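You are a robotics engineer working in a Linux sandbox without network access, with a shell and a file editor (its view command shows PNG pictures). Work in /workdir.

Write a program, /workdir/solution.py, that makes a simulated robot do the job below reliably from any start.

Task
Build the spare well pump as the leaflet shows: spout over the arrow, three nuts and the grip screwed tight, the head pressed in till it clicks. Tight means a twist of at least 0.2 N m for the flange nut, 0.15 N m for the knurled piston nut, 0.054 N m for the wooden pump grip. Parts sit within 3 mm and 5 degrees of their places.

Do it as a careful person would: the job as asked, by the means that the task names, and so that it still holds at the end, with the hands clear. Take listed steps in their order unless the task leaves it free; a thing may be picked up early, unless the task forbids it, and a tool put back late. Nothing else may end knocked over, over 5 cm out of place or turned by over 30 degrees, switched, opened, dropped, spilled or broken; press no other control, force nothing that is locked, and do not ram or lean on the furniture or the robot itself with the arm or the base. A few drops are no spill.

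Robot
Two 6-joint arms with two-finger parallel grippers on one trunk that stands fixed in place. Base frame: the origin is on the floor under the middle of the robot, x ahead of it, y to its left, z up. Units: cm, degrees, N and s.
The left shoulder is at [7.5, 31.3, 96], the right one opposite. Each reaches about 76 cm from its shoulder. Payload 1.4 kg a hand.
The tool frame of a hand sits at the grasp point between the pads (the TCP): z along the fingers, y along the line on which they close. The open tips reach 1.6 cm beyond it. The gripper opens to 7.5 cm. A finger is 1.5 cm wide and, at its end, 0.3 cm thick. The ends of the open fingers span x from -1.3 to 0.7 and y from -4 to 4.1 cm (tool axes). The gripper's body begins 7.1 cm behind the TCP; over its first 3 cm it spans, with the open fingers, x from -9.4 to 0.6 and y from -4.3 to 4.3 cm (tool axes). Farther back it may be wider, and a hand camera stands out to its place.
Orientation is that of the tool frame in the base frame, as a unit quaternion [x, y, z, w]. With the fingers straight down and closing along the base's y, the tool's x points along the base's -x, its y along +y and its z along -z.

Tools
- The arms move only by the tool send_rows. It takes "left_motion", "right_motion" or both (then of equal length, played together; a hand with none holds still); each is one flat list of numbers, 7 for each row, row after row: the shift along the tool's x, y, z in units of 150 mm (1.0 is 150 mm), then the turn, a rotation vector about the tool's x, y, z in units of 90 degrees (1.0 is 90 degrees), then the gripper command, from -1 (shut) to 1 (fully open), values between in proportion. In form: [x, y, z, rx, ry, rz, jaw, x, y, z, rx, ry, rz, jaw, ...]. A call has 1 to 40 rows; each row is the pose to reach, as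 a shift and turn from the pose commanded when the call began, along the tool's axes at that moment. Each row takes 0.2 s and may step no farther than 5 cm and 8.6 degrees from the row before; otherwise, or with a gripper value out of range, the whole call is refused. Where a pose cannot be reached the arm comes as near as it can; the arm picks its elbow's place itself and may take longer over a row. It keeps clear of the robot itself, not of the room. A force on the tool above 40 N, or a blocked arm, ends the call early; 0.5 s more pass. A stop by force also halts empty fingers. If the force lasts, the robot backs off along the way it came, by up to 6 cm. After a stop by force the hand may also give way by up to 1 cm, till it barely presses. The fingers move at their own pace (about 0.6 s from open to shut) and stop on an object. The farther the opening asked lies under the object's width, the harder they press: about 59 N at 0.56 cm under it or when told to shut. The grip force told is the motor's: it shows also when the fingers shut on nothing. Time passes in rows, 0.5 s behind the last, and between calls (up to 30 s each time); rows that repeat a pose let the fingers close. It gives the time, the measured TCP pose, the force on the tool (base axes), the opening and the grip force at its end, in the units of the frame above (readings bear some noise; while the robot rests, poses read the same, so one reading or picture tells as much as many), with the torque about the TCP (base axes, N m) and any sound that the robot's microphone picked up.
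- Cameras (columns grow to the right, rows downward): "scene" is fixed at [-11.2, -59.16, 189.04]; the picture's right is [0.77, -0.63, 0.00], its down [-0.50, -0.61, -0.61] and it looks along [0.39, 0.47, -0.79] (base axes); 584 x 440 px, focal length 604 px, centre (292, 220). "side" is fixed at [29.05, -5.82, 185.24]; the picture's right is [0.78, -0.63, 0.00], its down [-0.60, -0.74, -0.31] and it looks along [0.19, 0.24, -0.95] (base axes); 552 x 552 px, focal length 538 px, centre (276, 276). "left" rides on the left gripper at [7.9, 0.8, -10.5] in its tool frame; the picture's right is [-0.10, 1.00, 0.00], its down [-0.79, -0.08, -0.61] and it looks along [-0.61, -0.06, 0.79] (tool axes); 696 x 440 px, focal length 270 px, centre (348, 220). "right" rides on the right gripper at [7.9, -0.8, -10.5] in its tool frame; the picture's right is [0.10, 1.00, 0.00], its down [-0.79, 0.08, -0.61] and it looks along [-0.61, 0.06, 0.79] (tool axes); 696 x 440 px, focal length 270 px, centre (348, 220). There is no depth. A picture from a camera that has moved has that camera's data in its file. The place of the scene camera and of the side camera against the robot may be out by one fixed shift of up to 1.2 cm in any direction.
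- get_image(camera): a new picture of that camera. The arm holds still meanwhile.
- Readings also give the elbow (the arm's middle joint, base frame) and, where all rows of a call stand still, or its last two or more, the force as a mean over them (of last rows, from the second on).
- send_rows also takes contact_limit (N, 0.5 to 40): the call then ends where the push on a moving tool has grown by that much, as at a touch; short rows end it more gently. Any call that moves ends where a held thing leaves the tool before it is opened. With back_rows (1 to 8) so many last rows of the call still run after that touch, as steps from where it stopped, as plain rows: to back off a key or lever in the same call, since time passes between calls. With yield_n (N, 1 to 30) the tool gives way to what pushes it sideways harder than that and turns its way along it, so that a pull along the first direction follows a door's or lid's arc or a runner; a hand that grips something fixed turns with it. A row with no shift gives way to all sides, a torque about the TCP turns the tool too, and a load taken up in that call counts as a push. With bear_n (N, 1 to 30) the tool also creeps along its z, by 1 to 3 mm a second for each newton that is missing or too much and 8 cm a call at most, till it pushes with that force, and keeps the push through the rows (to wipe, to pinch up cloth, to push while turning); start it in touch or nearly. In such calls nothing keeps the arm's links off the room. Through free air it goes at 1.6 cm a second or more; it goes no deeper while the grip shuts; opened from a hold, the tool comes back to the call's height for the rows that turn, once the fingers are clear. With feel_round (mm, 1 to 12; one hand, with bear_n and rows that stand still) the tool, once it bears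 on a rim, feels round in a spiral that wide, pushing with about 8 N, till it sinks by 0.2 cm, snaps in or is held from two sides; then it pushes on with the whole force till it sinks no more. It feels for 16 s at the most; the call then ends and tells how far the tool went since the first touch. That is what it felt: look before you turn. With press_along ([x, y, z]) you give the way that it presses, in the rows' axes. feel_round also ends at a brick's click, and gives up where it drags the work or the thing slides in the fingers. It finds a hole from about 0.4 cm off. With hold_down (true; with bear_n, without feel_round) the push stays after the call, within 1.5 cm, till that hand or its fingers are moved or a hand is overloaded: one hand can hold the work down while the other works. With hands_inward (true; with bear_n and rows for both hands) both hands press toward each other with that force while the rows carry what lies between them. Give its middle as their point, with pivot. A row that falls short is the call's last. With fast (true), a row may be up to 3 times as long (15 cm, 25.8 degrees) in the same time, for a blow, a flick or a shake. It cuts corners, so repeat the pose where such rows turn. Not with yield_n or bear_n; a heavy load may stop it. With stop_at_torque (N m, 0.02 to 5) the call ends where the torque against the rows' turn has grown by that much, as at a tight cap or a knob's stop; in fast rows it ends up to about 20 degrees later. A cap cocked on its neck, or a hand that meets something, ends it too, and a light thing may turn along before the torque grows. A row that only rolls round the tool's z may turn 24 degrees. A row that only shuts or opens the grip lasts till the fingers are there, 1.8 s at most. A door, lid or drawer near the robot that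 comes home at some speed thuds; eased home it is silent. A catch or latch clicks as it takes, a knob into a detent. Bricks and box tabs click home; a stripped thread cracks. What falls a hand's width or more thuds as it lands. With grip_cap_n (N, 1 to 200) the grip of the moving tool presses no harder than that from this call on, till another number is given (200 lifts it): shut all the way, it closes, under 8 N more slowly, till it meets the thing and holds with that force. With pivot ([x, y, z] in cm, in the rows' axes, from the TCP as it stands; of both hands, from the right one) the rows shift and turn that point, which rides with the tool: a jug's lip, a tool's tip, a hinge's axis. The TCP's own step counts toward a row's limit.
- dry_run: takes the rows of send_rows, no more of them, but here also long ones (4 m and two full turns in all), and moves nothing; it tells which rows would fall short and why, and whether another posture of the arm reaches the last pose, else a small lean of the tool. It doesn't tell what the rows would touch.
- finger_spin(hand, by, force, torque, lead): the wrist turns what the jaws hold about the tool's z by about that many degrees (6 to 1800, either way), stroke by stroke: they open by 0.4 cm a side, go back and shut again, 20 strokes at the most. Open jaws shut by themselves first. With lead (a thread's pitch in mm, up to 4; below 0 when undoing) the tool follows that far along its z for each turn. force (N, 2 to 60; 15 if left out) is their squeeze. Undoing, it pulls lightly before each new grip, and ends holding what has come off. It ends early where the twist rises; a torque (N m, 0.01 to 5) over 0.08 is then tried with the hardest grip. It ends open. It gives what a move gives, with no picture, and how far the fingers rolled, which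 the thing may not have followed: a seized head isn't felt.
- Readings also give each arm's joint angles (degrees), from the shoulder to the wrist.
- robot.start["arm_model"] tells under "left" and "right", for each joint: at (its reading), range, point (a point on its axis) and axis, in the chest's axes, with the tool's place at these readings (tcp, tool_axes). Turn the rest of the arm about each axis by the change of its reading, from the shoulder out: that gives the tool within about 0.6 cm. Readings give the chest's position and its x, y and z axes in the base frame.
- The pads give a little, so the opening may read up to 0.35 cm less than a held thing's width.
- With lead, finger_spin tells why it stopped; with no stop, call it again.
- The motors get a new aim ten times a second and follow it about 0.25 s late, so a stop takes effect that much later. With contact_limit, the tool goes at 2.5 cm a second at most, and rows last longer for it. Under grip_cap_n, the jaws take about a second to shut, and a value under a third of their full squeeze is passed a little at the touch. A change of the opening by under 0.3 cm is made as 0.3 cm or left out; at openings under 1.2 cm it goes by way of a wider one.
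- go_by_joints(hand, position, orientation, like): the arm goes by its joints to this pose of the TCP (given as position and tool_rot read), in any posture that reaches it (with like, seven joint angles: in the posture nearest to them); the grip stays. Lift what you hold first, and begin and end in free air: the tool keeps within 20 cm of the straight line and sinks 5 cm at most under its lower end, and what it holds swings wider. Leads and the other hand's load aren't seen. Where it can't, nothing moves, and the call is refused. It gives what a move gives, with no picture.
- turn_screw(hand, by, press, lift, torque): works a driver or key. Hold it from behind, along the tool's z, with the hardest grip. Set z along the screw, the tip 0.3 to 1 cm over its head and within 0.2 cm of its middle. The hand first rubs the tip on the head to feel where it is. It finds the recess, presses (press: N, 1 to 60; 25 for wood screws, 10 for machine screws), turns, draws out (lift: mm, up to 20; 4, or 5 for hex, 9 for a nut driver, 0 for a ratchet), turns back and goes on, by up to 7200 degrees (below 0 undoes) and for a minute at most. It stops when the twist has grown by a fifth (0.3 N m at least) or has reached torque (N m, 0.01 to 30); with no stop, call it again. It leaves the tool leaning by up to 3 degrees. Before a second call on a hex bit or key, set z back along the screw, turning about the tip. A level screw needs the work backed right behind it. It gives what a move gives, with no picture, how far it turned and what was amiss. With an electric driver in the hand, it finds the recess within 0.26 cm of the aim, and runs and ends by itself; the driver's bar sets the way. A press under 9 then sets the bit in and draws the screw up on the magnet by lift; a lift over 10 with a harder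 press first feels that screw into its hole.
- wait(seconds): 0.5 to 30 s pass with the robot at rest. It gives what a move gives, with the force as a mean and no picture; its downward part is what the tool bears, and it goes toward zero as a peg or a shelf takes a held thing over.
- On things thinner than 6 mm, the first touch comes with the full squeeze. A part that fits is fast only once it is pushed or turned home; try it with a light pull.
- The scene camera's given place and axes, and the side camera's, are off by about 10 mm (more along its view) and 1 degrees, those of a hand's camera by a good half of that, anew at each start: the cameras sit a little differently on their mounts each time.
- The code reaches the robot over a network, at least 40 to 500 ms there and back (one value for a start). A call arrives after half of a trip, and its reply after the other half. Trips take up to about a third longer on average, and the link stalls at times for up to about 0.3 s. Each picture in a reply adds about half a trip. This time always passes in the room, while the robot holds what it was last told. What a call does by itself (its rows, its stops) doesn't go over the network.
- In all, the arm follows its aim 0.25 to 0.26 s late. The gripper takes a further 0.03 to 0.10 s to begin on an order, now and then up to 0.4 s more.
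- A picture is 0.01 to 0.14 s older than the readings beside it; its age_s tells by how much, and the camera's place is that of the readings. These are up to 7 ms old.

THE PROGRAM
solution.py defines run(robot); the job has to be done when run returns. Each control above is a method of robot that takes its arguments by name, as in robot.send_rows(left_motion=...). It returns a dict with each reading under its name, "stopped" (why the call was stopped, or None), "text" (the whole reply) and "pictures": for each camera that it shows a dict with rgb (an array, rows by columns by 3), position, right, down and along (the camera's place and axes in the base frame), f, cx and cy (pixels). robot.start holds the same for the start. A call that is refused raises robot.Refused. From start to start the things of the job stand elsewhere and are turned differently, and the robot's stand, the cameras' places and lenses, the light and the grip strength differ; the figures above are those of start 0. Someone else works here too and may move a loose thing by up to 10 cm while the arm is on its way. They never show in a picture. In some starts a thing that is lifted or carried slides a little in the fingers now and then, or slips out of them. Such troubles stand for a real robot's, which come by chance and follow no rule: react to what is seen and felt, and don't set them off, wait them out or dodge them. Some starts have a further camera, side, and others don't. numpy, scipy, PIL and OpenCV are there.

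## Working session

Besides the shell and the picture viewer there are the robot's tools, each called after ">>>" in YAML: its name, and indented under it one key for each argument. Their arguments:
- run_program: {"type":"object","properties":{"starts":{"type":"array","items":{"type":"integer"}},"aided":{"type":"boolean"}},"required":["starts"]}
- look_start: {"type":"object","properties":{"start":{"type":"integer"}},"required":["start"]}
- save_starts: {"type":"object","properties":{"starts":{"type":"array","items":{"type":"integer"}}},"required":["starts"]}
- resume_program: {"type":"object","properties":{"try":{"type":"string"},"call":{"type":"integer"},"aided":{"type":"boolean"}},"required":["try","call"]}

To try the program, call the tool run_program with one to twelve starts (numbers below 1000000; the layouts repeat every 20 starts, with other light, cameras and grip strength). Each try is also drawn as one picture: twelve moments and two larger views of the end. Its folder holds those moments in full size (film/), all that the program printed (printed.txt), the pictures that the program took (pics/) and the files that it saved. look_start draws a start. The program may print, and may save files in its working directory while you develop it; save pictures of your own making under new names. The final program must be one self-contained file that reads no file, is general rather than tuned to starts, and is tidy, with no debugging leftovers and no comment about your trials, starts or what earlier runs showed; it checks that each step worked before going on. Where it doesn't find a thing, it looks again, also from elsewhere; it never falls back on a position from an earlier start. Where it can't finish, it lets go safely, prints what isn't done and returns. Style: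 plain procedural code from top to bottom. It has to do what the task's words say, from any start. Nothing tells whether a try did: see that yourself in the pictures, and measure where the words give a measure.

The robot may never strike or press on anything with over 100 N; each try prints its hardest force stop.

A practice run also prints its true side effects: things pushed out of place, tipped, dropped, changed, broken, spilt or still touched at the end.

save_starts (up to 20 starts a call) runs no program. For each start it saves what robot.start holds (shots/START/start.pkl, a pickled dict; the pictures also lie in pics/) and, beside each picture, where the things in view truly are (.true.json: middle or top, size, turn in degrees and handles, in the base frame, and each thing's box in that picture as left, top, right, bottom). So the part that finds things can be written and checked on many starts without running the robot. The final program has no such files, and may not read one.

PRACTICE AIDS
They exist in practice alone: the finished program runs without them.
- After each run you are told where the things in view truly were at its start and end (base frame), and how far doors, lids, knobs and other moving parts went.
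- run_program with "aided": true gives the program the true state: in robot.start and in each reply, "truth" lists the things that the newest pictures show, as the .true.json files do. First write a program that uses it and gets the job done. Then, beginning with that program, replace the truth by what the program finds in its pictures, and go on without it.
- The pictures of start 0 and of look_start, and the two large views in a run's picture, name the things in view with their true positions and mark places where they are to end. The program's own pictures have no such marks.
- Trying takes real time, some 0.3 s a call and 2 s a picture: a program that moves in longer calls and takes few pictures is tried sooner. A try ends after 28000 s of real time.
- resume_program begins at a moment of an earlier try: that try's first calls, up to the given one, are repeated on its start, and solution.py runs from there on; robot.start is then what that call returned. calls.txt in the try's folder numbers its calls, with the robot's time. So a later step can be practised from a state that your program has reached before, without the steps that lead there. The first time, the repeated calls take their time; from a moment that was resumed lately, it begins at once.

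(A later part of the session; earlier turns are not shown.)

```bash
cd /workdir; ls; ls src dev; wc -l src/*; cat src/a_geometry.py src/b_shapes.py
```

```text
dev
pics
runs
shots
solution.py
src
start0
v
dev:
armerr.py
armerr2.py
boot.pkl
boot.py
colours.npy
colours.py
dims.pkl
dims.py
e1.py
e2.py
e3.py
e4.py
e5.py
e6.py
e7.py
fitcol.py
fitdims.py
fitfinger.py
geo.py
kin.py
lay.py
lens.pkl
lib0.py
off.py
sfm.py
t_find.py

src:
a_geometry.py
b_shapes.py
c_arm.py
d_estimate.py
e_vision.py
f_find.py
  174 src/a_geometry.py
   69 src/b_shapes.py
   55 src/c_arm.py
  124 src/d_estimate.py
  175 src/e_vision.py
  181 src/f_find.py
  778 total
"""Builds the spare well pump with two arms and their hand cameras.

Lengths are in cm and angles in degrees; poses are 4 x 4 matrices in the base frame.
One Kalman filter holds the errors of both arms and the poses of all parts, and every
picture corrects it by fitting the edges of the parts' shapes.
"""
from types import SimpleNamespace

import cv2
import numpy as np
from scipy.spatial.transform import Rotation

X, Y, Z = np.eye(3)
TABLE_TOP, BOARD_TOP = 72.0, 73.2
HANDS = ('left', 'right')
SIDE = {'left': 1.0, 'right': -1.0}
OTHER = {'left': 'right', 'right': 'left'}
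world = SimpleNamespace()


class Trouble(Exception):
    """A step did not work."""


# ---------------------------------------------------------------- geometry

def unit(v):
    v = np.asarray(v, float)
    return v / np.maximum(norm(v)[..., None], 1e-12)


def norm(v):
    return np.linalg.norm(v, axis=-1)


def wrap(angle):
    return (angle + 180) % 360 - 180


def bearing(v):
    return np.degrees(np.arctan2(v[..., 1], v[..., 0]))


def between(a, b):
    return np.degrees(np.arccos(np.clip(unit(a) @ unit(b), -1, 1)))


def shift(x=0.0, y=0.0, z=0.0):
    T = np.eye(4)
    T[:3, 3] = x, y, z
    return T


def turn(axis, degrees, about=(0.0, 0.0, 0.0)):
    T = np.eye(4)
    T[:3, :3] = cv2.Rodrigues(np.radians(degrees) * np.asarray(axis, float))[0]
    T[:3, 3] = about - T[:3, :3] @ about
    return T


def pose(step):
    """The pose for a shift and a rotation vector."""
    return shift(*step[:3]) @ turn(step[3:], 1.0)


def step_of(T):
    return np.r_[T[:3, 3], Rotation.from_matrix(T[:3, :3]).as_rotvec(degrees=True)]


def inverse(T):
    return np.linalg.inv(T)


def apply(T, points):
    return np.asarray(points, float) @ T[:3, :3].T + T[:3, 3]


def twists(T):
    """Maps a small step in the frame T to a twist about the base frame's origin."""
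    A = np.zeros((6, 6))
    A[:3, :3] = T[:3, :3]
    A[3:, 3:] = np.radians(T[:3, :3])
    A[:3, 3:] = np.cross(T[:3, 3], A[3:, 3:].T).T
    return A


def circle(radius, z, x=0.0, y=0.0, corners=36):
    a = np.arange(corners) * 2 * np.pi / corners
    return np.c_[x + radius * np.cos(a), y + radius * np.sin(a), np.full(corners, float(z))]


def level(points, z):
    return np.c_[np.array(points, float), np.full(len(points), float(z))]


def rectangle(x0, x1, y0, y1):
    return [(x1, y0), (x1, y1), (x0, y1), (x0, y0)]


def loft(low, high, colour, frame=np.eye(4), rims=(True, True)):
    """A convex solid between two outlines, with the edges that a camera can see on it."""
    low, high = apply(frame, low), apply(frame, high)
    after = np.roll(np.arange(len(low)), -1)
    sides = unit(np.cross(low[after] + high[after] - low - high, high + high[after] - low - low[after]))
    up = np.tile(frame[:3, 2], (len(low), 1))
    corners = np.vstack([low, high])
    normals = np.vstack([sides, -up[:1], up[:1]])
    edges = [(low[after], high[after], sides, sides[after], (sides * sides[after]).sum(1) < 0.9)]
    edges += [(rim, rim[after], sides, face, np.ones(len(rim), bool))
              for rim, face, seen in ((low, -up, rims[0]), (high, up, rims[1])) if seen]
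    return SimpleNamespace(normals=normals, offsets=(normals @ corners.T).max(1), corners=corners, colour=colour,
                           middle=corners.mean(0), radius=norm(corners - corners.mean(0)).max(),
                           edges=[np.concatenate(column) for column in zip(*edges)])


def tube(radius, z0, z1, colour, x=0.0, y=0.0, **more):
    return loft(circle(radius, z0, x, y), circle(radius, z1, x, y), colour, **more)


def slab(outline, z0, z1, colour, **more):
    return loft(level(outline, z0), level(outline, z1), colour, **more)


def mark(outline, facing=1.0):
    """The rim of a hole or of a painted sign on a level face."""
    face = np.tile(Z * facing, (len(outline), 1))
    return SimpleNamespace(normals=None, colour=-1,
                           edges=[outline, np.roll(outline, -1, 0), face, face, np.ones(len(outline), bool)])


def shape(pieces, spacing):
    """Joins solids and marks, and sets points along all their edges."""
    columns = []
    for piece in pieces:
        a, b, face1, face2, sharp = piece.edges
        count = np.ceil(norm(b - a) / spacing - 0.013).astype(int).clip(1)
        i = np.repeat(np.arange(len(a)), count)
        t = (np.arange(len(i)) - np.repeat(np.cumsum(count) - count, count) + 0.5) / count[i]
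        columns.append((a[i] + (b - a)[i] * t[:, None], (b - a)[i] / count[i, None], face1[i], face2[i], sharp[i],
                        np.full(len(i), piece.colour)))
    at, along, face1, face2, sharp, colour = map(np.concatenate, zip(*columns))
    return SimpleNamespace(at=at, along=along, face1=face1, face2=face2, sharp=sharp, colour=colour,
                           solids=[piece for piece in pieces if piece.normals is not None])


def hidden(eye, points, bodies):
    """Tells for each point whether one of the (shape, pose) bodies lies between it and the eye."""
    result = np.zeros(len(points), bool)
    for body, T in bodies:
        back = inverse(T)
        start = apply(back, eye)
        ways = apply(back, points) - start
        rays = unit(ways)
        for solid in body.solids:
            middle = solid.middle - start
            near = np.nonzero(~result & (middle @ middle - (rays @ middle) ** 2 < solid.radius ** 2))[0]
            if len(near):
                slope = ways[near] @ solid.normals.T
                t = (solid.offsets - 0.03 - solid.normals @ start) / np.where(np.abs(slope) < 1e-9, 1e-9, slope)
                result[near] = np.where(slope < 0, t, 0).max(1) < np.where(slope >= 0, t, 1).min(1).clip(max=1)
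    return result


def distance(points, bodies, limit=3.0):
    """How far each point is from the nearest body, up to a limit; below zero inside of one."""
    result = np.full(len(points), limit)
    for body, T in bodies:
        local = apply(inverse(T), points)
        for solid in body.solids:
            near = np.nonzero(norm(local - solid.middle) < solid.radius + limit)[0]
            if len(near):
                result[near] = np.minimum(result[near], (local[near] @ solid.normals.T - solid.offsets).max(1))
    return result


# ---------------------------------------------------------------- the shapes of the parts and of the hand

WOOD, DARK, BLUE, BRASS, LEATHER, HANDLE, TABLE, STEEL = range(8)
STUD_Y, STUD_TOP, FLANGE_TOP, BARREL_HEIGHT, ROD_TOP = 6.6, 6.4, 3.5, 12.45, 16.5
ALONG_X, ALONG_Y = turn(Y, 90), turn(X, -90)
OPEN = 7.5


def flange_outline():
    a = np.linspace(-1.32, 1.32, 11)
    end = np.c_[-1.28 * np.sin(a), STUD_Y + 1.28 * np.cos(a)]
    return np.vstack([(3.08, 0), end, (-3.08, 0), -end])


def stud_holes(radius, z):
    return [mark(circle(radius, z, y=y, corners=16)) for y in (STUD_Y, -STUD_Y)]


SHAPES = {
    'board': shape([slab(rectangle(-15.9, 15.9, -41.9, 41.9), -1.2, 0, WOOD, rims=(False, True))], 1.0),
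    'foot': shape([slab(rectangle(-6.12, 6.12, -9.95, 9.95), 0, 1.42, DARK),
                   slab(flange_outline(), 1.42, FLANGE_TOP, DARK),
                   tube(0.36, FLANGE_TOP, STUD_TOP - 0.05, STEEL, y=STUD_Y),
                   tube(0.36, FLANGE_TOP, STUD_TOP - 0.05, STEEL, y=-STUD_Y),
                   tube(0.92, -7.5, -2.5, DARK, x=-2.5, frame=ALONG_X, rims=(True, False)),
                   mark(circle(1.05, FLANGE_TOP)), mark(level([(3.43, 1.28), (3.43, -1.28), (5.5, 0)], 1.42))], 0.3),
    'gasket': shape([slab(flange_outline(), 0, 0.3, DARK), mark(circle(1.9, 0.3))] + stud_holes(0.54, 0.3), 0.3),
    'barrel': shape([slab(flange_outline(), 0, 0.74, BLUE), tube(2.78, 0.74, BARREL_HEIGHT, BLUE),
                     tube(0.92, 2.3, 6.2, BLUE, x=-9.55, frame=ALONG_X, rims=(False, False)),
                     tube(0.92, 7.18, 9.4, BLUE, x=7.13, rims=(True, False)),
                     mark(circle(2.22, BARREL_HEIGHT))] + stud_holes(0.51, 0.74), 0.3),
    'poppet': shape([tube(0.87, 0, 1.54, BRASS, rims=(True, False)), tube(1.52, 1.54, 1.94, BRASS),
                     tube(0.63, 1.94, 3.23, BRASS)], 0.2),
    'nut': shape([tube(0.79, 0, 0.5, DARK, rims=(True, False)), tube(1.31, 0.5, 1.57, DARK),
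                  mark(circle(0.4, 1.57, corners=16))], 0.2),
    'piston': shape([tube(2.03, 0, 1.39, BRASS), tube(0.39, 1.39, ROD_TOP - 0.05, STEEL)], 0.3),
    'seal': shape([tube(2.12, 0, 1.35, LEATHER)], 0.2),
    'knurl': shape([tube(1.19, 0, 2.58, BRASS), mark(circle(0.39, 2.58, corners=16)),
                    mark(circle(0.39, 0, corners=16), -1)], 0.2),
    'head': shape([tube(2.1, 0, 0.78, BLUE, rims=(True, False)), tube(2.88, 0.78, 1.5, BLUE),
                   tube(1.03, 1.5, 2.73, BRASS), mark(circle(0.43, 2.73, corners=16))], 0.2),
    'grip': shape([tube(0.86, 0, 1.8, STEEL, rims=(True, False)),
                   tube(1.08, -4.43, 4.43, HANDLE, y=-2.77, frame=ALONG_Y)], 0.2),
}
SHAPES['nut1'] = SHAPES['nut2'] = SHAPES['nut']
PARTS = ('foot', 'gasket', 'barrel', 'poppet', 'nut1', 'nut2', 'piston', 'seal', 'knurl', 'head', 'grip')

# Cuts through a finger: z, x of its back and of its front, y of its inner and of its outer face.
FINGER_CUTS = ((-6.1, -7.5, 0.92, 0.15, 2.3), (-4.66, -5.57, 0.91, 0.15, 2.0), (-2.98, -3.92, 0.92, 0.06, 1.29),
               (-1.32, -2.76, 0.89, 0.02, 0.61), (1.24, -0.56, 0.87, -0.04, 0.16), (1.6, -0.26, 0.69, 0.0, 0.16))


def finger_shape(side, cuts):
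    outlines = [level(rectangle(back, front, *sorted((side * inner, side * outer))), z)
                for z, back, front, inner, outer in cuts]
    return shape([loft(low, high, DARK, rims=(False, high is outlines[-1]))
                  for low, high in zip(outlines, outlines[1:])], 0.25)


FINGERS = {side: finger_shape(side, FINGER_CUTS) for side in (1, -1)}
CARRIAGE = shape([slab(rectangle(-9.4, 0.9, -3.6, 3.6), -10, -5.9, DARK)], 5.0)


def hand_bodies(T, gap):
    """The two fingers and their carriages."""
    return [(body, T @ shift(y=side * (gap / 2 + out))) for side in (1, -1)
            for body, out in ((FINGERS[side], 0), (CARRIAGE, -0.6))]
```

```bash
cd /workdir; cat src/c_arm.py src/d_estimate.py
```

```text
# ---------------------------------------------------------------- the arm

LINKS = (((0, 0, 0), 2, 0), ((2, 0, 0), 1, 0), ((0, 0, 26.4), 1, -90), ((24.5, 0, 6), 1, -90),
         ((0, 0, -7.4), 0, 0), ((0, 0, 0), 2, 0))
WRIST = np.array([-4.4, 0, -16.63])
WRIST_TO_TOOL = shift(*WRIST) @ turn(Y, 180)
MASSES = (0.0, 1.4, 1.0, 0.45, 0.4, 0.8)
LENS = {hand: shift(7.9, 0.8 * s, -10.5) @ turn(Z, 90 + 5.61 * s) @ turn(X, -37.75) for hand, s in SIDE.items()}


def shoulder(hand):
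    return np.array([6.0, 30 * SIDE[hand], 96.0])


def chain(hand, angles):
    """The tool's pose, each joint's twist per degree, and the torque that gravity puts on each joint."""
    T, points, axes = shift(*shoulder(hand)), [], []
    for (offset, axis, zero), angle in zip(LINKS, angles):
        T = T @ shift(*offset) @ turn(np.eye(3)[axis], angle + zero)
        points.append(T[:3, 3])
        axes.append(T[:3, axis])
    T, points, axes = T @ WRIST_TO_TOOL, np.array(points), np.array(axes)
    centres = np.vstack([(points[:5] + points[1:]) / 2, apply(T, (-4, 0, -9))])
    moments = np.cross(centres[None] - points[:, None], -0.0981 * Z) * np.triu(np.ones((6, 1)) * MASSES)[..., None]
    return T, np.radians(np.c_[np.cross(points, axes), axes].T), (moments.sum(1) * axes).sum(1)


def joints(hand, T):
    """Joint angles for one tool pose or many, and by how many degrees they stay inside their ranges."""
    R = T[..., :3, :3]
    wrist = T[..., :3, 3] + R @ WRIST - shoulder(hand)
    base = np.arctan2(wrist[..., 1], wrist[..., 0])
    c, s = np.cos(base)[..., None], np.sin(base)[..., None]
    out, across, up = c * R[..., 0, :] + s * R[..., 1, :], c * R[..., 1, :] - s * R[..., 0, :], R[..., 2, :]
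    tilt = np.arctan2(out[..., 2], up[..., 2]) % (2 * np.pi)
    swing = np.arcsin(across[..., 2].clip(-1, 1))
    c, s = -np.cos(tilt), -np.sin(tilt)
    roll = np.arctan2(-np.cos(swing) * across[..., 0] - np.sin(swing) * (s * out[..., 0] + c * up[..., 0]),
                      s * up[..., 0] - c * out[..., 0])
    r = np.hypot(wrist[..., 0], wrist[..., 1]) - 2 - 7.4 * np.sin(tilt)
    h = wrist[..., 2] - 7.4 * np.cos(tilt)
    span = np.hypot(r, h)
    bend = np.arccos(((span ** 2 - 26.4 ** 2 - 25.224 ** 2) / (2 * 26.4 * 25.224)).clip(-1, 1))
    lift = np.arctan2(r, h) - np.arctan2(25.224 * np.sin(bend), 26.4 + 25.224 * np.cos(bend))
    elbow = bend + np.radians(13.76)
    q = np.degrees(np.stack([base, lift, elbow, tilt - lift - elbow, swing, roll], -1))
    room = np.min(np.array([110, 88, 160, 88, 88, 118]) - np.abs(q), -1)
    return q, np.minimum(room, 5 * (51.3 - span))


def aim(point, heading, pitch):
    """A tool pose with level jaws; its fingers lean from straight down by pitch, toward heading."""
    return shift(*point) @ turn(Z, heading) @ turn(Y, 180 - pitch)


# ---------------------------------------------------------------- the filter

FRAMES = ('left lens', 'right lens', 'board') + PARTS
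# An arm's unknowns: joint offsets, play that changes as it moves, bending per N m, and the shift of its base.
ARM_GUESS = np.r_[np.zeros(12), 0, 0.04, 0.08, 0.25, 0.3, 0, np.zeros(3)]
PLAY = np.array([0.04, 0.04, 0.06, 0.12, 0.12, 0.2])
ARM_DOUBT = np.r_[0.5, 0.5, 0.5, 3, 3, 3, PLAY, 0.001, 0.03, 0.04, 0.15, 0.15, 0.15, 1, 1, 1]
SLOTS = {hand: slice(21 * i, 21 * i + 21) for i, hand in enumerate(HANDS)}
SLOTS.update({name: slice(42 + 6 * i, 48 + 6 * i) for i, name in enumerate(FRAMES)})
UNKNOWNS = 42 + 6 * len(FRAMES)


def start_filter(start):
    world.doubt = np.diag(np.r_[ARM_DOUBT, ARM_DOUBT, np.ones(UNKNOWNS - 42)] ** 2)
    world.errors = {hand: ARM_GUESS.copy() for hand in HANDS}
    world.frames, world.read, world.gap, world.mount, world.wood, world.covered = {}, {}, {}, {}, {}, set()
    world.scores = {}
    for hand in HANDS:
        world.read[hand], world.gap[hand] = read_pose(start, hand), start[hand + '_finger_gap']
        world.mount[hand] = LENS[hand].copy()
        if hand in start['pictures']:
            world.mount[hand][:3, 3] = apply(inverse(world.read[hand]), start['pictures'][hand]['position'])
        set_frame(hand + ' lens', hand, world.mount[hand], (0.35, 0.35, 0.75, 0.5, 0.5, 0.5))


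def read_pose(reply, hand):
    T = shift(*reply[hand + '_position'])
    T[:3, :3] = Rotation.from_quat(reply[hand + '_tool_rot']).as_matrix()
    return T


def note_pose(hand, read):
    """Takes in a hand's new reading; the farther it went, the less is known of the play in its joints."""
    moved = step_of(inverse(world.read[hand]) @ read)
    keep = np.exp(-(norm(moved[:3]) + norm(moved[3:]) / 3) / 25)
    play = np.arange(6, 12) + SLOTS[hand].start
    world.errors[hand][6:12] *= keep
    world.doubt[play] *= keep
    world.doubt[:, play] *= keep
    world.doubt[play, play] += (1 - keep ** 2) * PLAY ** 2
    world.read[hand] = read


def true_tool(hand, read, errors):
    q = joints(hand, read)[0]
    ideal, _, torque = chain(hand, q)
    T, axes, _ = chain(hand, q + errors[:6] + errors[6:12] + errors[12:18] * torque)
    return shift(*errors[18:]) @ T @ inverse(ideal) @ read, np.c_[axes, axes, axes * torque, np.eye(6, 3)]


def reading_for(hand, T):
    """The pose that the arm has to read so that its tool truly is at T."""
    errors = world.errors[hand]
    T = shift(*-errors[18:]) @ T
    q = joints(hand, T)[0]
    ideal, _, torque = chain(hand, q)
    return chain(hand, q - errors[:6] - errors[6:12] - errors[12:18] * torque)[0] @ inverse(ideal) @ T


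def locate(name, change=np.zeros(UNKNOWNS), known=None):
    """A frame's pose after a change of the unknowns, and its twist per unit of each unknown."""
    known = {} if known is None else known
    if name not in known:
        if name is None:
            T, J = np.eye(4), np.zeros((6, UNKNOWNS))
        elif name in HANDS:
            J = np.zeros((6, UNKNOWNS))
            T, J[:, SLOTS[name]] = true_tool(name, world.read[name], world.errors[name] + change[SLOTS[name]])
        else:
            T, J = locate(world.frames[name].parent, change, known)
            T, J = T @ world.frames[name].T @ pose(change[SLOTS[name]]), J.copy()
            J[:, SLOTS[name]] = twists(T)
        known[name] = T, J
    return known[name]


def where(name):
    return locate(name)[0]


def set_frame(name, parent, T, doubt):
    world.frames[name] = SimpleNamespace(parent=parent, T=T)
    world.doubt[SLOTS[name]] = 0
    world.doubt[:, SLOTS[name]] = 0
    loosen(name, doubt)


def loosen(name, doubt, axes=None):
    """Allows that a thing has moved a little along and about its own axes, or the given ones."""
    spread = np.diag(doubt) if axes is None else np.linalg.solve(twists(where(name)), twists(axes)) * doubt
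    world.doubt[SLOTS[name], SLOTS[name]] += spread @ spread.T


def attach(name, parent):
    """Lets a thing ride with another parent from now on."""
    (T, J), (P, K) = locate(name), locate(parent)
    F = np.eye(UNKNOWNS)
    F[SLOTS[name]] = np.linalg.solve(twists(T), J - K)
    world.doubt = F @ world.doubt @ F.T
    world.frames[name] = SimpleNamespace(parent=parent, T=inverse(P) @ T)


def commit(change, information):
    world.doubt = np.linalg.solve(np.eye(UNKNOWNS) + world.doubt @ information, world.doubt)
    world.doubt = (world.doubt + world.doubt.T) / 2
    for hand in HANDS:
        world.errors[hand] += change[SLOTS[hand]]
    for name, frame in world.frames.items():
        frame.T = frame.T @ pose(change[SLOTS[name]])


def learn(rows, misses, doubts):
    """Takes in measurements other than pictures: rows of a Jacobian, each with its miss and its doubt."""
    rows = np.array(rows) / np.array(doubts)[:, None]
    information = rows.T @ rows
    pull = rows.T @ (np.array(misses) / doubts)
    commit(np.linalg.solve(np.eye(UNKNOWNS) + world.doubt @ information, world.doubt @ pull), information)


def point_rows(name, point, other):
    """How a point that rides with one frame moves against another frame, per unit of each unknown."""
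    return np.c_[np.eye(3), np.cross(point, np.eye(3)).T * -1] @ (locate(name)[1] - locate(other)[1])
```

```bash
cd /workdir; cat src/e_vision.py src/f_find.py
```

```text
# ---------------------------------------------------------------- fitting shapes to pictures

def new_view(hand, picture):
    T = shift(*picture['position'])
    T[:3, :3] = Rotation.from_matrix(np.array([picture['right'], picture['down'], picture['along']]).T).as_matrix()
    note_pose(hand, T @ inverse(world.mount[hand]))
    rgb = cv2.GaussianBlur(np.asarray(picture['rgb'], np.float32) / 255, (0, 0), 0.6)
    return SimpleNamespace(hand=hand, rgb=rgb, tone=np.sqrt(rgb), f=picture['f'], T=where(hand + ' lens'),
                           centre=np.array([picture['cx'], picture['cy']]) - 0.5, colours=None,
                           read=dict(world.read), gap=dict(world.gap))


def project(view, points):
    seen = (np.asarray(points, float) - view.T[:3, 3]) @ view.T[:3, :3]
    return seen[..., :2] / np.maximum(seen[..., 2:], 0.5) * view.f + view.centre, seen[..., 2]


def in_picture(view, points):
    pixels, depth = project(view, points)
    return (depth > 2) & (pixels > 3).all(-1) & (pixels < 2 * view.centre - 3).all(-1)


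def sample(image, pixels):
    columns = np.rint(pixels[..., 0]).astype(int).clip(0, image.shape[1] - 1)
    return np.rint(pixels[..., 1]).astype(int).clip(0, image.shape[0] - 1), columns


def trace(view, body, T, index):
    """Edge points of a shape in the picture, with their outward normals."""
    points = apply(T, body.at[index])
    pixels, depth = project(view, points)
    along = project(view, points + body.along[index] @ T[:3, :3].T)[0] - pixels
    normals = unit(np.c_[-along[:, 1], along[:, 0]])
    outward = project(view, points + 0.01 * (body.face1 + body.face2)[index] @ T[:3, :3].T)[0] - pixels
    normals *= np.where((normals * outward).sum(1) < 0, -1, 1)[:, None]
    slope = np.c_[normals, -(normals * (pixels - view.centre)).sum(1) / view.f] @ view.T[:3, :3].T
    slope *= (view.f / depth)[:, None]
    return SimpleNamespace(points=points, pixels=pixels, depth=depth, normals=normals, length=norm(along),
                           rows=np.c_[slope, np.cross(points, slope)], colour=body.colour[index])


def facing_edges(view, body, T):
    """The edge points that face the camera, and which of them lie on a solid's outline."""
    toward = apply(inverse(T), view.T[:3, 3]) - body.at
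    first, second = (toward * body.face1).sum(1) > 0, (toward * body.face2).sum(1) > 0
    index = np.nonzero((first != second) | (first & body.sharp))[0]
    index = index[in_picture(view, apply(T, body.at[index]))]
    return index, (first != second)[index]


def visible_edges(view, targets, bodies):
    """For each (shape, pose) target, those of its edge points that nothing hides or crowds."""
    found = [facing_edges(view, body, T) for body, T in targets]
    edges = [trace(view, body, T, index) for (body, T), (index, _) in zip(targets, found)]
    points = np.vstack([e.points for e in edges])
    aside = np.vstack([unit(e.rows[:, :3]) * (1.5 * e.depth / view.f)[:, None] for e in edges])
    eye = view.T[:3, 3]
    blocked = hidden(eye, points, bodies)
    for side in (1, -1):
        free = np.nonzero(~blocked)[0]
        blocked[free] = hidden(eye, points[free] + side * aside[free] + 0.8 * unit(eye - points[free]), bodies)
    blocked = np.split(blocked, np.cumsum([len(index) for index, _ in found])[:-1])
    return [(index[~b], outline[~b]) for (index, outline), b in zip(found, blocked)]


def find_edges(view, edge, outline, spread):
    """How far outward the likeliest edge lies from each point, in pixels, and how clear it is."""
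    reach = int(2.2 * spread + 5)
    steps = np.arange(-reach, reach + 1.0)
    line = edge.pixels[:, None] + steps[:, None] * edge.normals[:, None]
    aside = 1.2 * edge.normals[:, None, ::-1] * (-1, 1)
    tones = sum(cv2.remap(view.tone, (line + k * aside).astype(np.float32), None, cv2.INTER_LINEAR,
                          borderMode=cv2.BORDER_REPLICATE) for k in (-1, 0, 1)) / 3
    rise = norm(tones[:, 2:] - tones[:, :-2])
    before, here, after = rise[:, 1:-3], rise[:, 2:-2], rise[:, 3:-1]
    clear = (here / 0.08).clip(0, 1) ** 2 * ((here >= after) & (here > before))
    if view.colours is not None:
        rows, columns = sample(view.tone, line)
        own = view.colours[rows, columns, edge.colour[:, None]]
        beyond = np.where(edge.colour[:, None] == WOOD, view.colours[rows, columns, TABLE], 1 - own)
        fits = np.maximum(own[:, :-6], own[:, 1:-5]) * np.maximum(beyond[:, 6:], beyond[:, 5:-1])
        floor = 0.3 if spread < 2.5 else 0.03
        clear = clear * np.where((outline & (edge.colour != STEEL))[:, None], floor + (1 - floor) * fits, floor)
    best = (np.sqrt(here * clear) * np.exp(-0.5 * (steps[3:-3] / (1.5 * spread)) ** 2)).argmax(1)
    i = np.arange(len(best))
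    a, b, c = before[i, best], here[i, best], after[i, best]
    return steps[3:-3][best] + (0.5 * (a - c) / np.minimum(a - 2 * b + c, -1e-6)).clip(-0.5, 0.5), clear[i, best]


def scene_bodies(known, change=np.zeros(UNKNOWNS)):
    bodies = [(SHAPES[name], locate(name, change, known)[0]) for name in world.frames if name in SHAPES]
    return bodies + both_hands(known, change)


def both_hands(known, change=np.zeros(UNKNOWNS)):
    return [body for hand in HANDS for body in hand_bodies(locate(hand, change, known)[0], world.gap[hand])]


def fit(view, names):
    """Fits the named things and the camera's own fingers to a picture, without changing the filter yet."""
    targets = [(name, SHAPES[name], np.eye(4)) for name in names]
    targets += [(view.hand, FINGERS[side], shift(y=side * world.gap[view.hand] / 2)) for side in (1, -1)]
    change, spreads, report = np.zeros(UNKNOWNS), {}, {}
    for attempt in range(30):
        known = {}
        view.T, lens_rows = locate(view.hand + ' lens', change, known)
        placed = [(body, locate(name, change, known)[0] @ offset) for name, body, offset in targets]
        if attempt % 3 == 0:
            visible = visible_edges(view, placed, scene_bodies(known, change))
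        information, pull = np.zeros((UNKNOWNS, UNKNOWNS)), np.zeros(UNKNOWNS)
        for i, ((name, _, _), (body, T), (index, outline)) in enumerate(zip(targets, placed, visible)):
            if name in HANDS:
                index = index[outline & (body.at[index, 2] > -4.6)]
                outline = np.ones(len(index), bool)
            if len(index) < 8:
                continue
            edge, J = trace(view, body, T, index), known[name][1] - lens_rows
            if i not in spreads:
                spreads[i] = min(40, 1.5 * np.sqrt(np.mean((edge.rows @ J @ world.doubt @ J.T * edge.rows).sum(1))) + 1.5)
            misses, clear = find_edges(view, edge, outline, spreads[i])
            share = np.minimum(edge.length / 6, 1)
            weights = clear * share * min(1, 40 / share.sum()) / (1 + (misses / (0.8 * spreads[i])) ** 2) ** 2
            weights /= 0.3 ** 2 + (0.015 * view.f / edge.depth) ** 2 + (0.15 * (spreads[i] - 1)) ** 2
            rows = edge.rows * weights[:, None]
            information += J.T @ (rows.T @ edge.rows) @ J
            pull += J.T @ (rows.T @ misses)
            report[name] = judge(view, edge, outline, misses, clear)
        update = np.linalg.solve(np.eye(UNKNOWNS) + world.doubt @ information, world.doubt @ (pull + information @ change))
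        if attempt >= 4 and attempt % 3 == 1 and max(spreads.values(), default=1) <= 1:
            return update, information, report
        change, spreads = update, {i: max(1, 0.72 * spread) for i, spread in spreads.items()}
    return change, information, report


def judge(view, edge, outline, misses, clear):
    """How many pixels of a thing's edges are in view, the share of them that is met, and of the right colour."""
    met = (np.abs(misses) < 1 + 0.04 * view.f / edge.depth) & (clear > 0.1)
    painted = outline & (edge.colour != STEEL)
    tint = 1.0
    if view.colours is not None and painted.any():
        inside = sample(view.tone, edge.pixels[painted] - 2 * edge.normals[painted])
        tint = np.average(view.colours[inside + (edge.colour[painted],)], weights=edge.length[painted])
    return SimpleNamespace(size=edge.length.sum(), met=np.average(met, weights=edge.length), tint=tint)


def poor(verdict):
    return verdict.size > 20 and (verdict.met < 0.5 or verdict.tint < 0.4)


def digest(view):
    """Corrects the filter by a picture, leaving out what isn't where it should be; tells how each thing fits."""
    names = [name for name in world.frames if name in SHAPES and name not in world.covered]
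    change, information, report = fit(view, names)
    misfits = {name: report[name] for name in names if name in report and poor(report[name])}
    if misfits:
        change, information, report = fit(view, [name for name in names if name not in misfits])
    commit(change, information)
    view.T, view.hands = where(view.hand + ' lens'), both_hands({})
    return {**report, **misfits}


def digest_again(views):
    """Goes through earlier pictures once more, for things that have been found in them since."""
    now, reports = (dict(world.read), world.gap), []
    for view in views:
        for hand in HANDS:
            note_pose(hand, view.read[hand])
        world.gap = view.gap
        reports.append(digest(view))
    for hand in HANDS:
        note_pose(hand, now[0][hand])
    world.gap = now[1]
    return reports


# ---------------------------------------------------------------- finding things by their colours

# Against the board's colour, in logarithms: mean and spread of red/green, blue/green and green; correlation; weight.
PALETTE = ((WOOD, 0.00, 0.00, -0.05, 0.029, 0.038, 0.30, -0.26, 4.0),
           (TABLE, 0.12, -0.06, -0.49, 0.038, 0.054, 0.30, -0.48, 3.0),
           (DARK, -0.02, 0.08, -1.30, 0.053, 0.096, 0.45, -0.63, 0.14),
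           (DARK, -0.12, 0.23, -1.00, 0.037, 0.039, 0.48, -0.29, 0.85),
           (BLUE, -0.24, 0.46, -0.92, 0.106, 0.114, 0.45, -0.85, 0.12),
           (BLUE, -0.54, 0.68, -0.85, 0.160, 0.090, 0.45, -0.85, 0.84),
           (BRASS, 0.22, -0.88, -0.79, 0.084, 0.431, 0.40, -0.77, 0.49),
           (BRASS, 0.13, -0.70, -0.49, 0.049, 0.182, 0.40, -0.57, 0.35),
           (BRASS, -0.02, -0.27, 0.09, 0.071, 0.277, 0.30, -0.69, 0.12),
           (LEATHER, 0.31, -0.17, -1.12, 0.101, 0.109, 0.42, -0.61, 1.0),
           (HANDLE, 0.26, -0.23, -0.73, 0.060, 0.111, 0.35, -0.71, 1.0))
# For each part: its main colour, a point deep inside that colour, and the radius of its base.
MARKS = {'foot': (DARK, (0, 0, 1.4), 6.0), 'gasket': (DARK, (0, 3.8, 0.15), 4.0), 'barrel': (BLUE, (0, 0, 4), 3.0),
         'poppet': (BRASS, (0, 0, 1.7), 0.9), 'nut1': (DARK, (0, 0, 0.8), 0.8), 'nut2': (DARK, (0, 0, 0.8), 0.8),
         'piston': (BRASS, (0, 0, 0.7), 2.05), 'seal': (LEATHER, (0, 0, 0.7), 2.15), 'knurl': (BRASS, (0, 0, 1.3), 1.2),
         'head': (BLUE, (0, 0, 0.8), 2.1), 'grip': (HANDLE, (0, 0, 2.77), 1.0)}


def grid(xs, ys, z):
    return level(np.stack(np.meshgrid(xs, ys, indexing='ij'), -1).reshape(-1, 2), z)


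def paint(view):
    """Gives each pixel its chances of being of each colour, with the board's wood as the reference."""
    if 'board' in world.frames:
        points, band = apply(where('board'), grid(np.arange(-14, 15), np.arange(-40, 41), 0)), (40, 90)
    else:
        points, band = grid(np.arange(32, 70), np.arange(-30, 45), BOARD_TOP), (60, 90)
    points = points[in_picture(view, points)]
    points = points[~hidden(view.T[:3, 3], points, scene_bodies({}))]
    logs = np.log(view.rgb + 0.02)
    logs = np.stack([logs[..., 0] - logs[..., 1], logs[..., 2] - logs[..., 1], logs[..., 1]], -1)
    if len(points) > 40:
        wood = logs[sample(logs, project(view, points)[0])]
        low, high = np.percentile(wood[:, 2], band)
        wood = np.median(wood[(wood[:, 2] >= low) & (wood[:, 2] <= high)], 0)
        if view.hand not in world.wood or norm((wood - world.wood[view.hand])[:2]) < 0.08:
            world.wood[view.hand] = wood
    logs -= world.wood.get(view.hand, np.float32((0.15, -0.3, -0.3)))
    view.colours = np.zeros(logs.shape[:2] + (8,), np.float32)
    view.colours[..., STEEL] = 0.02
    for colour, *mean, red, blue, green, link, weight in PALETTE:
        r, b, g = np.moveaxis((logs - np.float32(mean)) / np.float32((red, blue, green)), -1, 0)
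        away = ((r * r - 2 * link * r * b + b * b) / (1 - link ** 2) + g * g).clip(max=60)
        view.colours[..., colour] += np.exp(-0.5 * away) * (weight / (15.75 * red * blue * green * (1 - link ** 2) ** 0.5))
    view.colours /= view.colours.sum(-1, keepdims=True)


def uncovered(view, bodies):
    """A picture that is 0 where the bodies are and 1 elsewhere."""
    free = np.ones(view.rgb.shape[:2], np.uint8)
    for body, T in bodies:
        for solid in body.solids:
            pixels, depth = project(view, apply(T, solid.corners))
            if depth.max() > 2 and solid.colour not in (WOOD, STEEL):
                cv2.fillConvexPoly(free, cv2.convexHull(np.rint(pixels).astype(np.int32)), 0)
    free = cv2.erode(free, np.ones((3, 3)))
    free[[0, -1]] = free[:, [0, -1]] = 0
    return free.astype(np.float32)


def find_board(view):
    xs, ys = np.arange(15.0, 95), np.arange(-70.0, 85)
    pixels = sample(view.rgb, project(view, grid(xs, ys, BOARD_TOP))[0])
    plan = ((2 * view.colours[..., WOOD] - 1) * uncovered(view, scene_bodies({})))[pixels].reshape(len(xs), len(ys))
    best = (300, None)
    for angle in range(-24, 25, 4):
        cells = apply(turn(Z, -angle), grid(np.arange(-25, 26), np.arange(-46, 47), 0))
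        pattern = ((np.abs(cells[:, 0]) < 16) & (np.abs(cells[:, 1]) < 42)).reshape(51, 93).astype(np.float32)
        _, score, _, (j, i) = cv2.minMaxLoc(cv2.matchTemplate(plan, pattern, cv2.TM_CCORR))
        if score > best[0]:
            best = (score, shift(xs[i + 25], ys[j + 46], BOARD_TOP) @ turn(Z, angle))
    if best[1] is not None:
        set_frame('board', None, best[1], (3, 3, 0.01, 0.02, 0.02, 3))
    return best[1] is not None


def inside_board(points):
    """How far points lie inside the board's edge, seen from above."""
    local = apply(inverse(where('board')), points)
    return np.minimum(16 - np.abs(local[..., 0]), 42 - np.abs(local[..., 1]))


def ground(points):
    return np.where(inside_board(points) > 0, BOARD_TOP, TABLE_TOP)


def rests(name):
    """The ways a part may lie on a level top: the turn of each, and the height of its origin over the top."""
    headings = {'foot': 24, 'gasket': 24, 'barrel': 24, 'grip': 12}.get(name, 1)
    ways = [(turn(Z, 360 * i / headings), 0.8 if name == 'gasket' else 0.0) for i in range(headings)]
    if name == 'knurl':
        ways += [(turn(Z, heading) @ turn(Y, 90), 1.2) for heading in range(0, 180, 20)]
    if name == 'piston':
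        ways += [(turn(Z, heading) @ turn(Y, 96), 2.05) for heading in range(0, 360, 15)]
    if name == 'seal':
        ways += [(turn(Z, heading) @ turn(Y, 28), 1.0) for heading in range(0, 360, 90)]
    return ways


def match(body, T, moves, masked_views, slack):
    """For each move of a shape, how well its colours begin at its outline, give or take some slack."""
    total, count = np.zeros(len(moves)), np.full(len(moves), 4.0)
    for view, mask in masked_views:
        index, outline = facing_edges(view, body, T)
        index = index[outline & (body.colour[index] != STEEL)]
        edge, eye = trace(view, body, T, index[::len(index) // 70 + 1]), view.T[:3, 3]
        outward = unit(edge.rows[:, :3]) * (slack + 1.6 * edge.depth / view.f)[:, None]
        outer = ~hidden(eye, eye + 2 * (edge.points + outward - eye), [(body, T)])
        inside, outside = (sample(mask, project(view, (edge.points + side * outward)[outer] + moves[:, None])[0])
                           for side in (-1, 1))
        seen, colours = mask[inside] * mask[outside], (edge.colour[outer],)
        total += ((view.colours[inside + colours] - view.colours[outside + colours]) * seen).sum(1)
        count += seen.sum(1)
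    return total / count


def scan(name, views, masks):
    """Likely poses of a part on the board or the table, as (score, pose), by the match of its outline."""
    colour, core, base = MARKS[name]
    spacing, body = 0.8 if base >= 3 else 0.35, SHAPES[name]
    spots = apply(where('board'), grid(np.arange(-22, 24, spacing), np.arange(-60, 60, spacing), 0))
    spots = spots[inside_board(spots) > (-2 if base >= 3 else -20)]
    found, heights = [], {}
    for way, lift in rests(name):
        heights.setdefault(round(lift + apply(way, core)[2], 1), []).append(way @ shift(*-np.array(core)))
    for height, ways in heights.items():
        spots[:, 2] = ground(spots) + height
        pixels = [sample(view.rgb, project(view, spots)[0]) for view in views]
        seen = np.array([mask[p] for mask, p in zip(masks, pixels)])
        votes = sum(view.colours[p + (colour,)] * s for view, p, s in zip(views, pixels, seen)) / (seen.sum(0) + 0.3)
        left = np.nonzero(votes > 0.4)[0]
        for _ in range(20):
            if not len(left):
                break
            near = norm(spots[left] - spots[left[votes[left].argmax()]]) < 3 + base
            group, left = left[near], left[~near]
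            middle = spots[group].mean(0)
            order = np.argsort([norm(view.T[:3, 3] - middle) / (s[group].mean() + 0.01) for view, s in zip(views, seen)])
            best = [(views[i], masks[i]) for i in order[:3]]
            for way in ways if len(group) * spacing ** 2 > 0.15 * base ** 2 else ():
                scores = match(body, shift(*middle) @ way, spots[group] - middle, best, 0.5 * spacing - 0.1)
                found.append((scores.max(), shift(*spots[group[scores.argmax()]]) @ way, best))
    found.sort(key=lambda entry: -entry[0])
    moves, finer = spacing * grid(np.linspace(-1, 1, 7), np.linspace(-1, 1, 7), 0), []
    for _, T, best in found[:8]:
        for angle in (-6, -3, 0, 3, 6) if base >= 3 else (0,):
            turned = turn(Z, angle, apply(T, core)) @ T
            scores = match(body, turned, moves, best, 0.08)
            finer.append((scores.max(), shift(*moves[scores.argmax()]) @ turned))
    return finer


def lay(name, T):
    """Enters a part that was found lying at about this pose."""
    core = apply(T, MARKS[name][1])
    set_frame(name, None, T, np.zeros(6))
    edgy = abs(inside_board(core)) < MARKS[name][2] and name not in ('foot', 'gasket', 'barrel')
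    tilt = (12 if name == 'seal' else 3) if edgy else 0.2 if T[2, 2] > 0.99 else 3
    loosen(name, (0.4, 0.4, 0.5 if edgy else 0.3 if name == 'gasket' else 0.03, tilt, tilt, 6), shift(*core))


def search(names, views):
    """Finds those of the named parts that the views show, the clearest one first."""
    for name in names:
        world.frames.pop(name, None)
    parts = [(SHAPES[name], where(name)) for name in world.frames if name in SHAPES]
    masks = [uncovered(view, parts + view.hands) for view in views]
    entries = sorted(((score, name, T) for name in names for score, T in scan(name, views, masks)), key=lambda e: -e[0])
    taken = []
    for score, name, T in entries:
        core = apply(T, MARKS[name][1])
        if score > 0.35 and name not in world.frames and (not taken or distance(core[None], taken)[0] > 0.5):
            lay(name, T)
            taken.append((SHAPES[name], T))
            world.scores[name] = score
```

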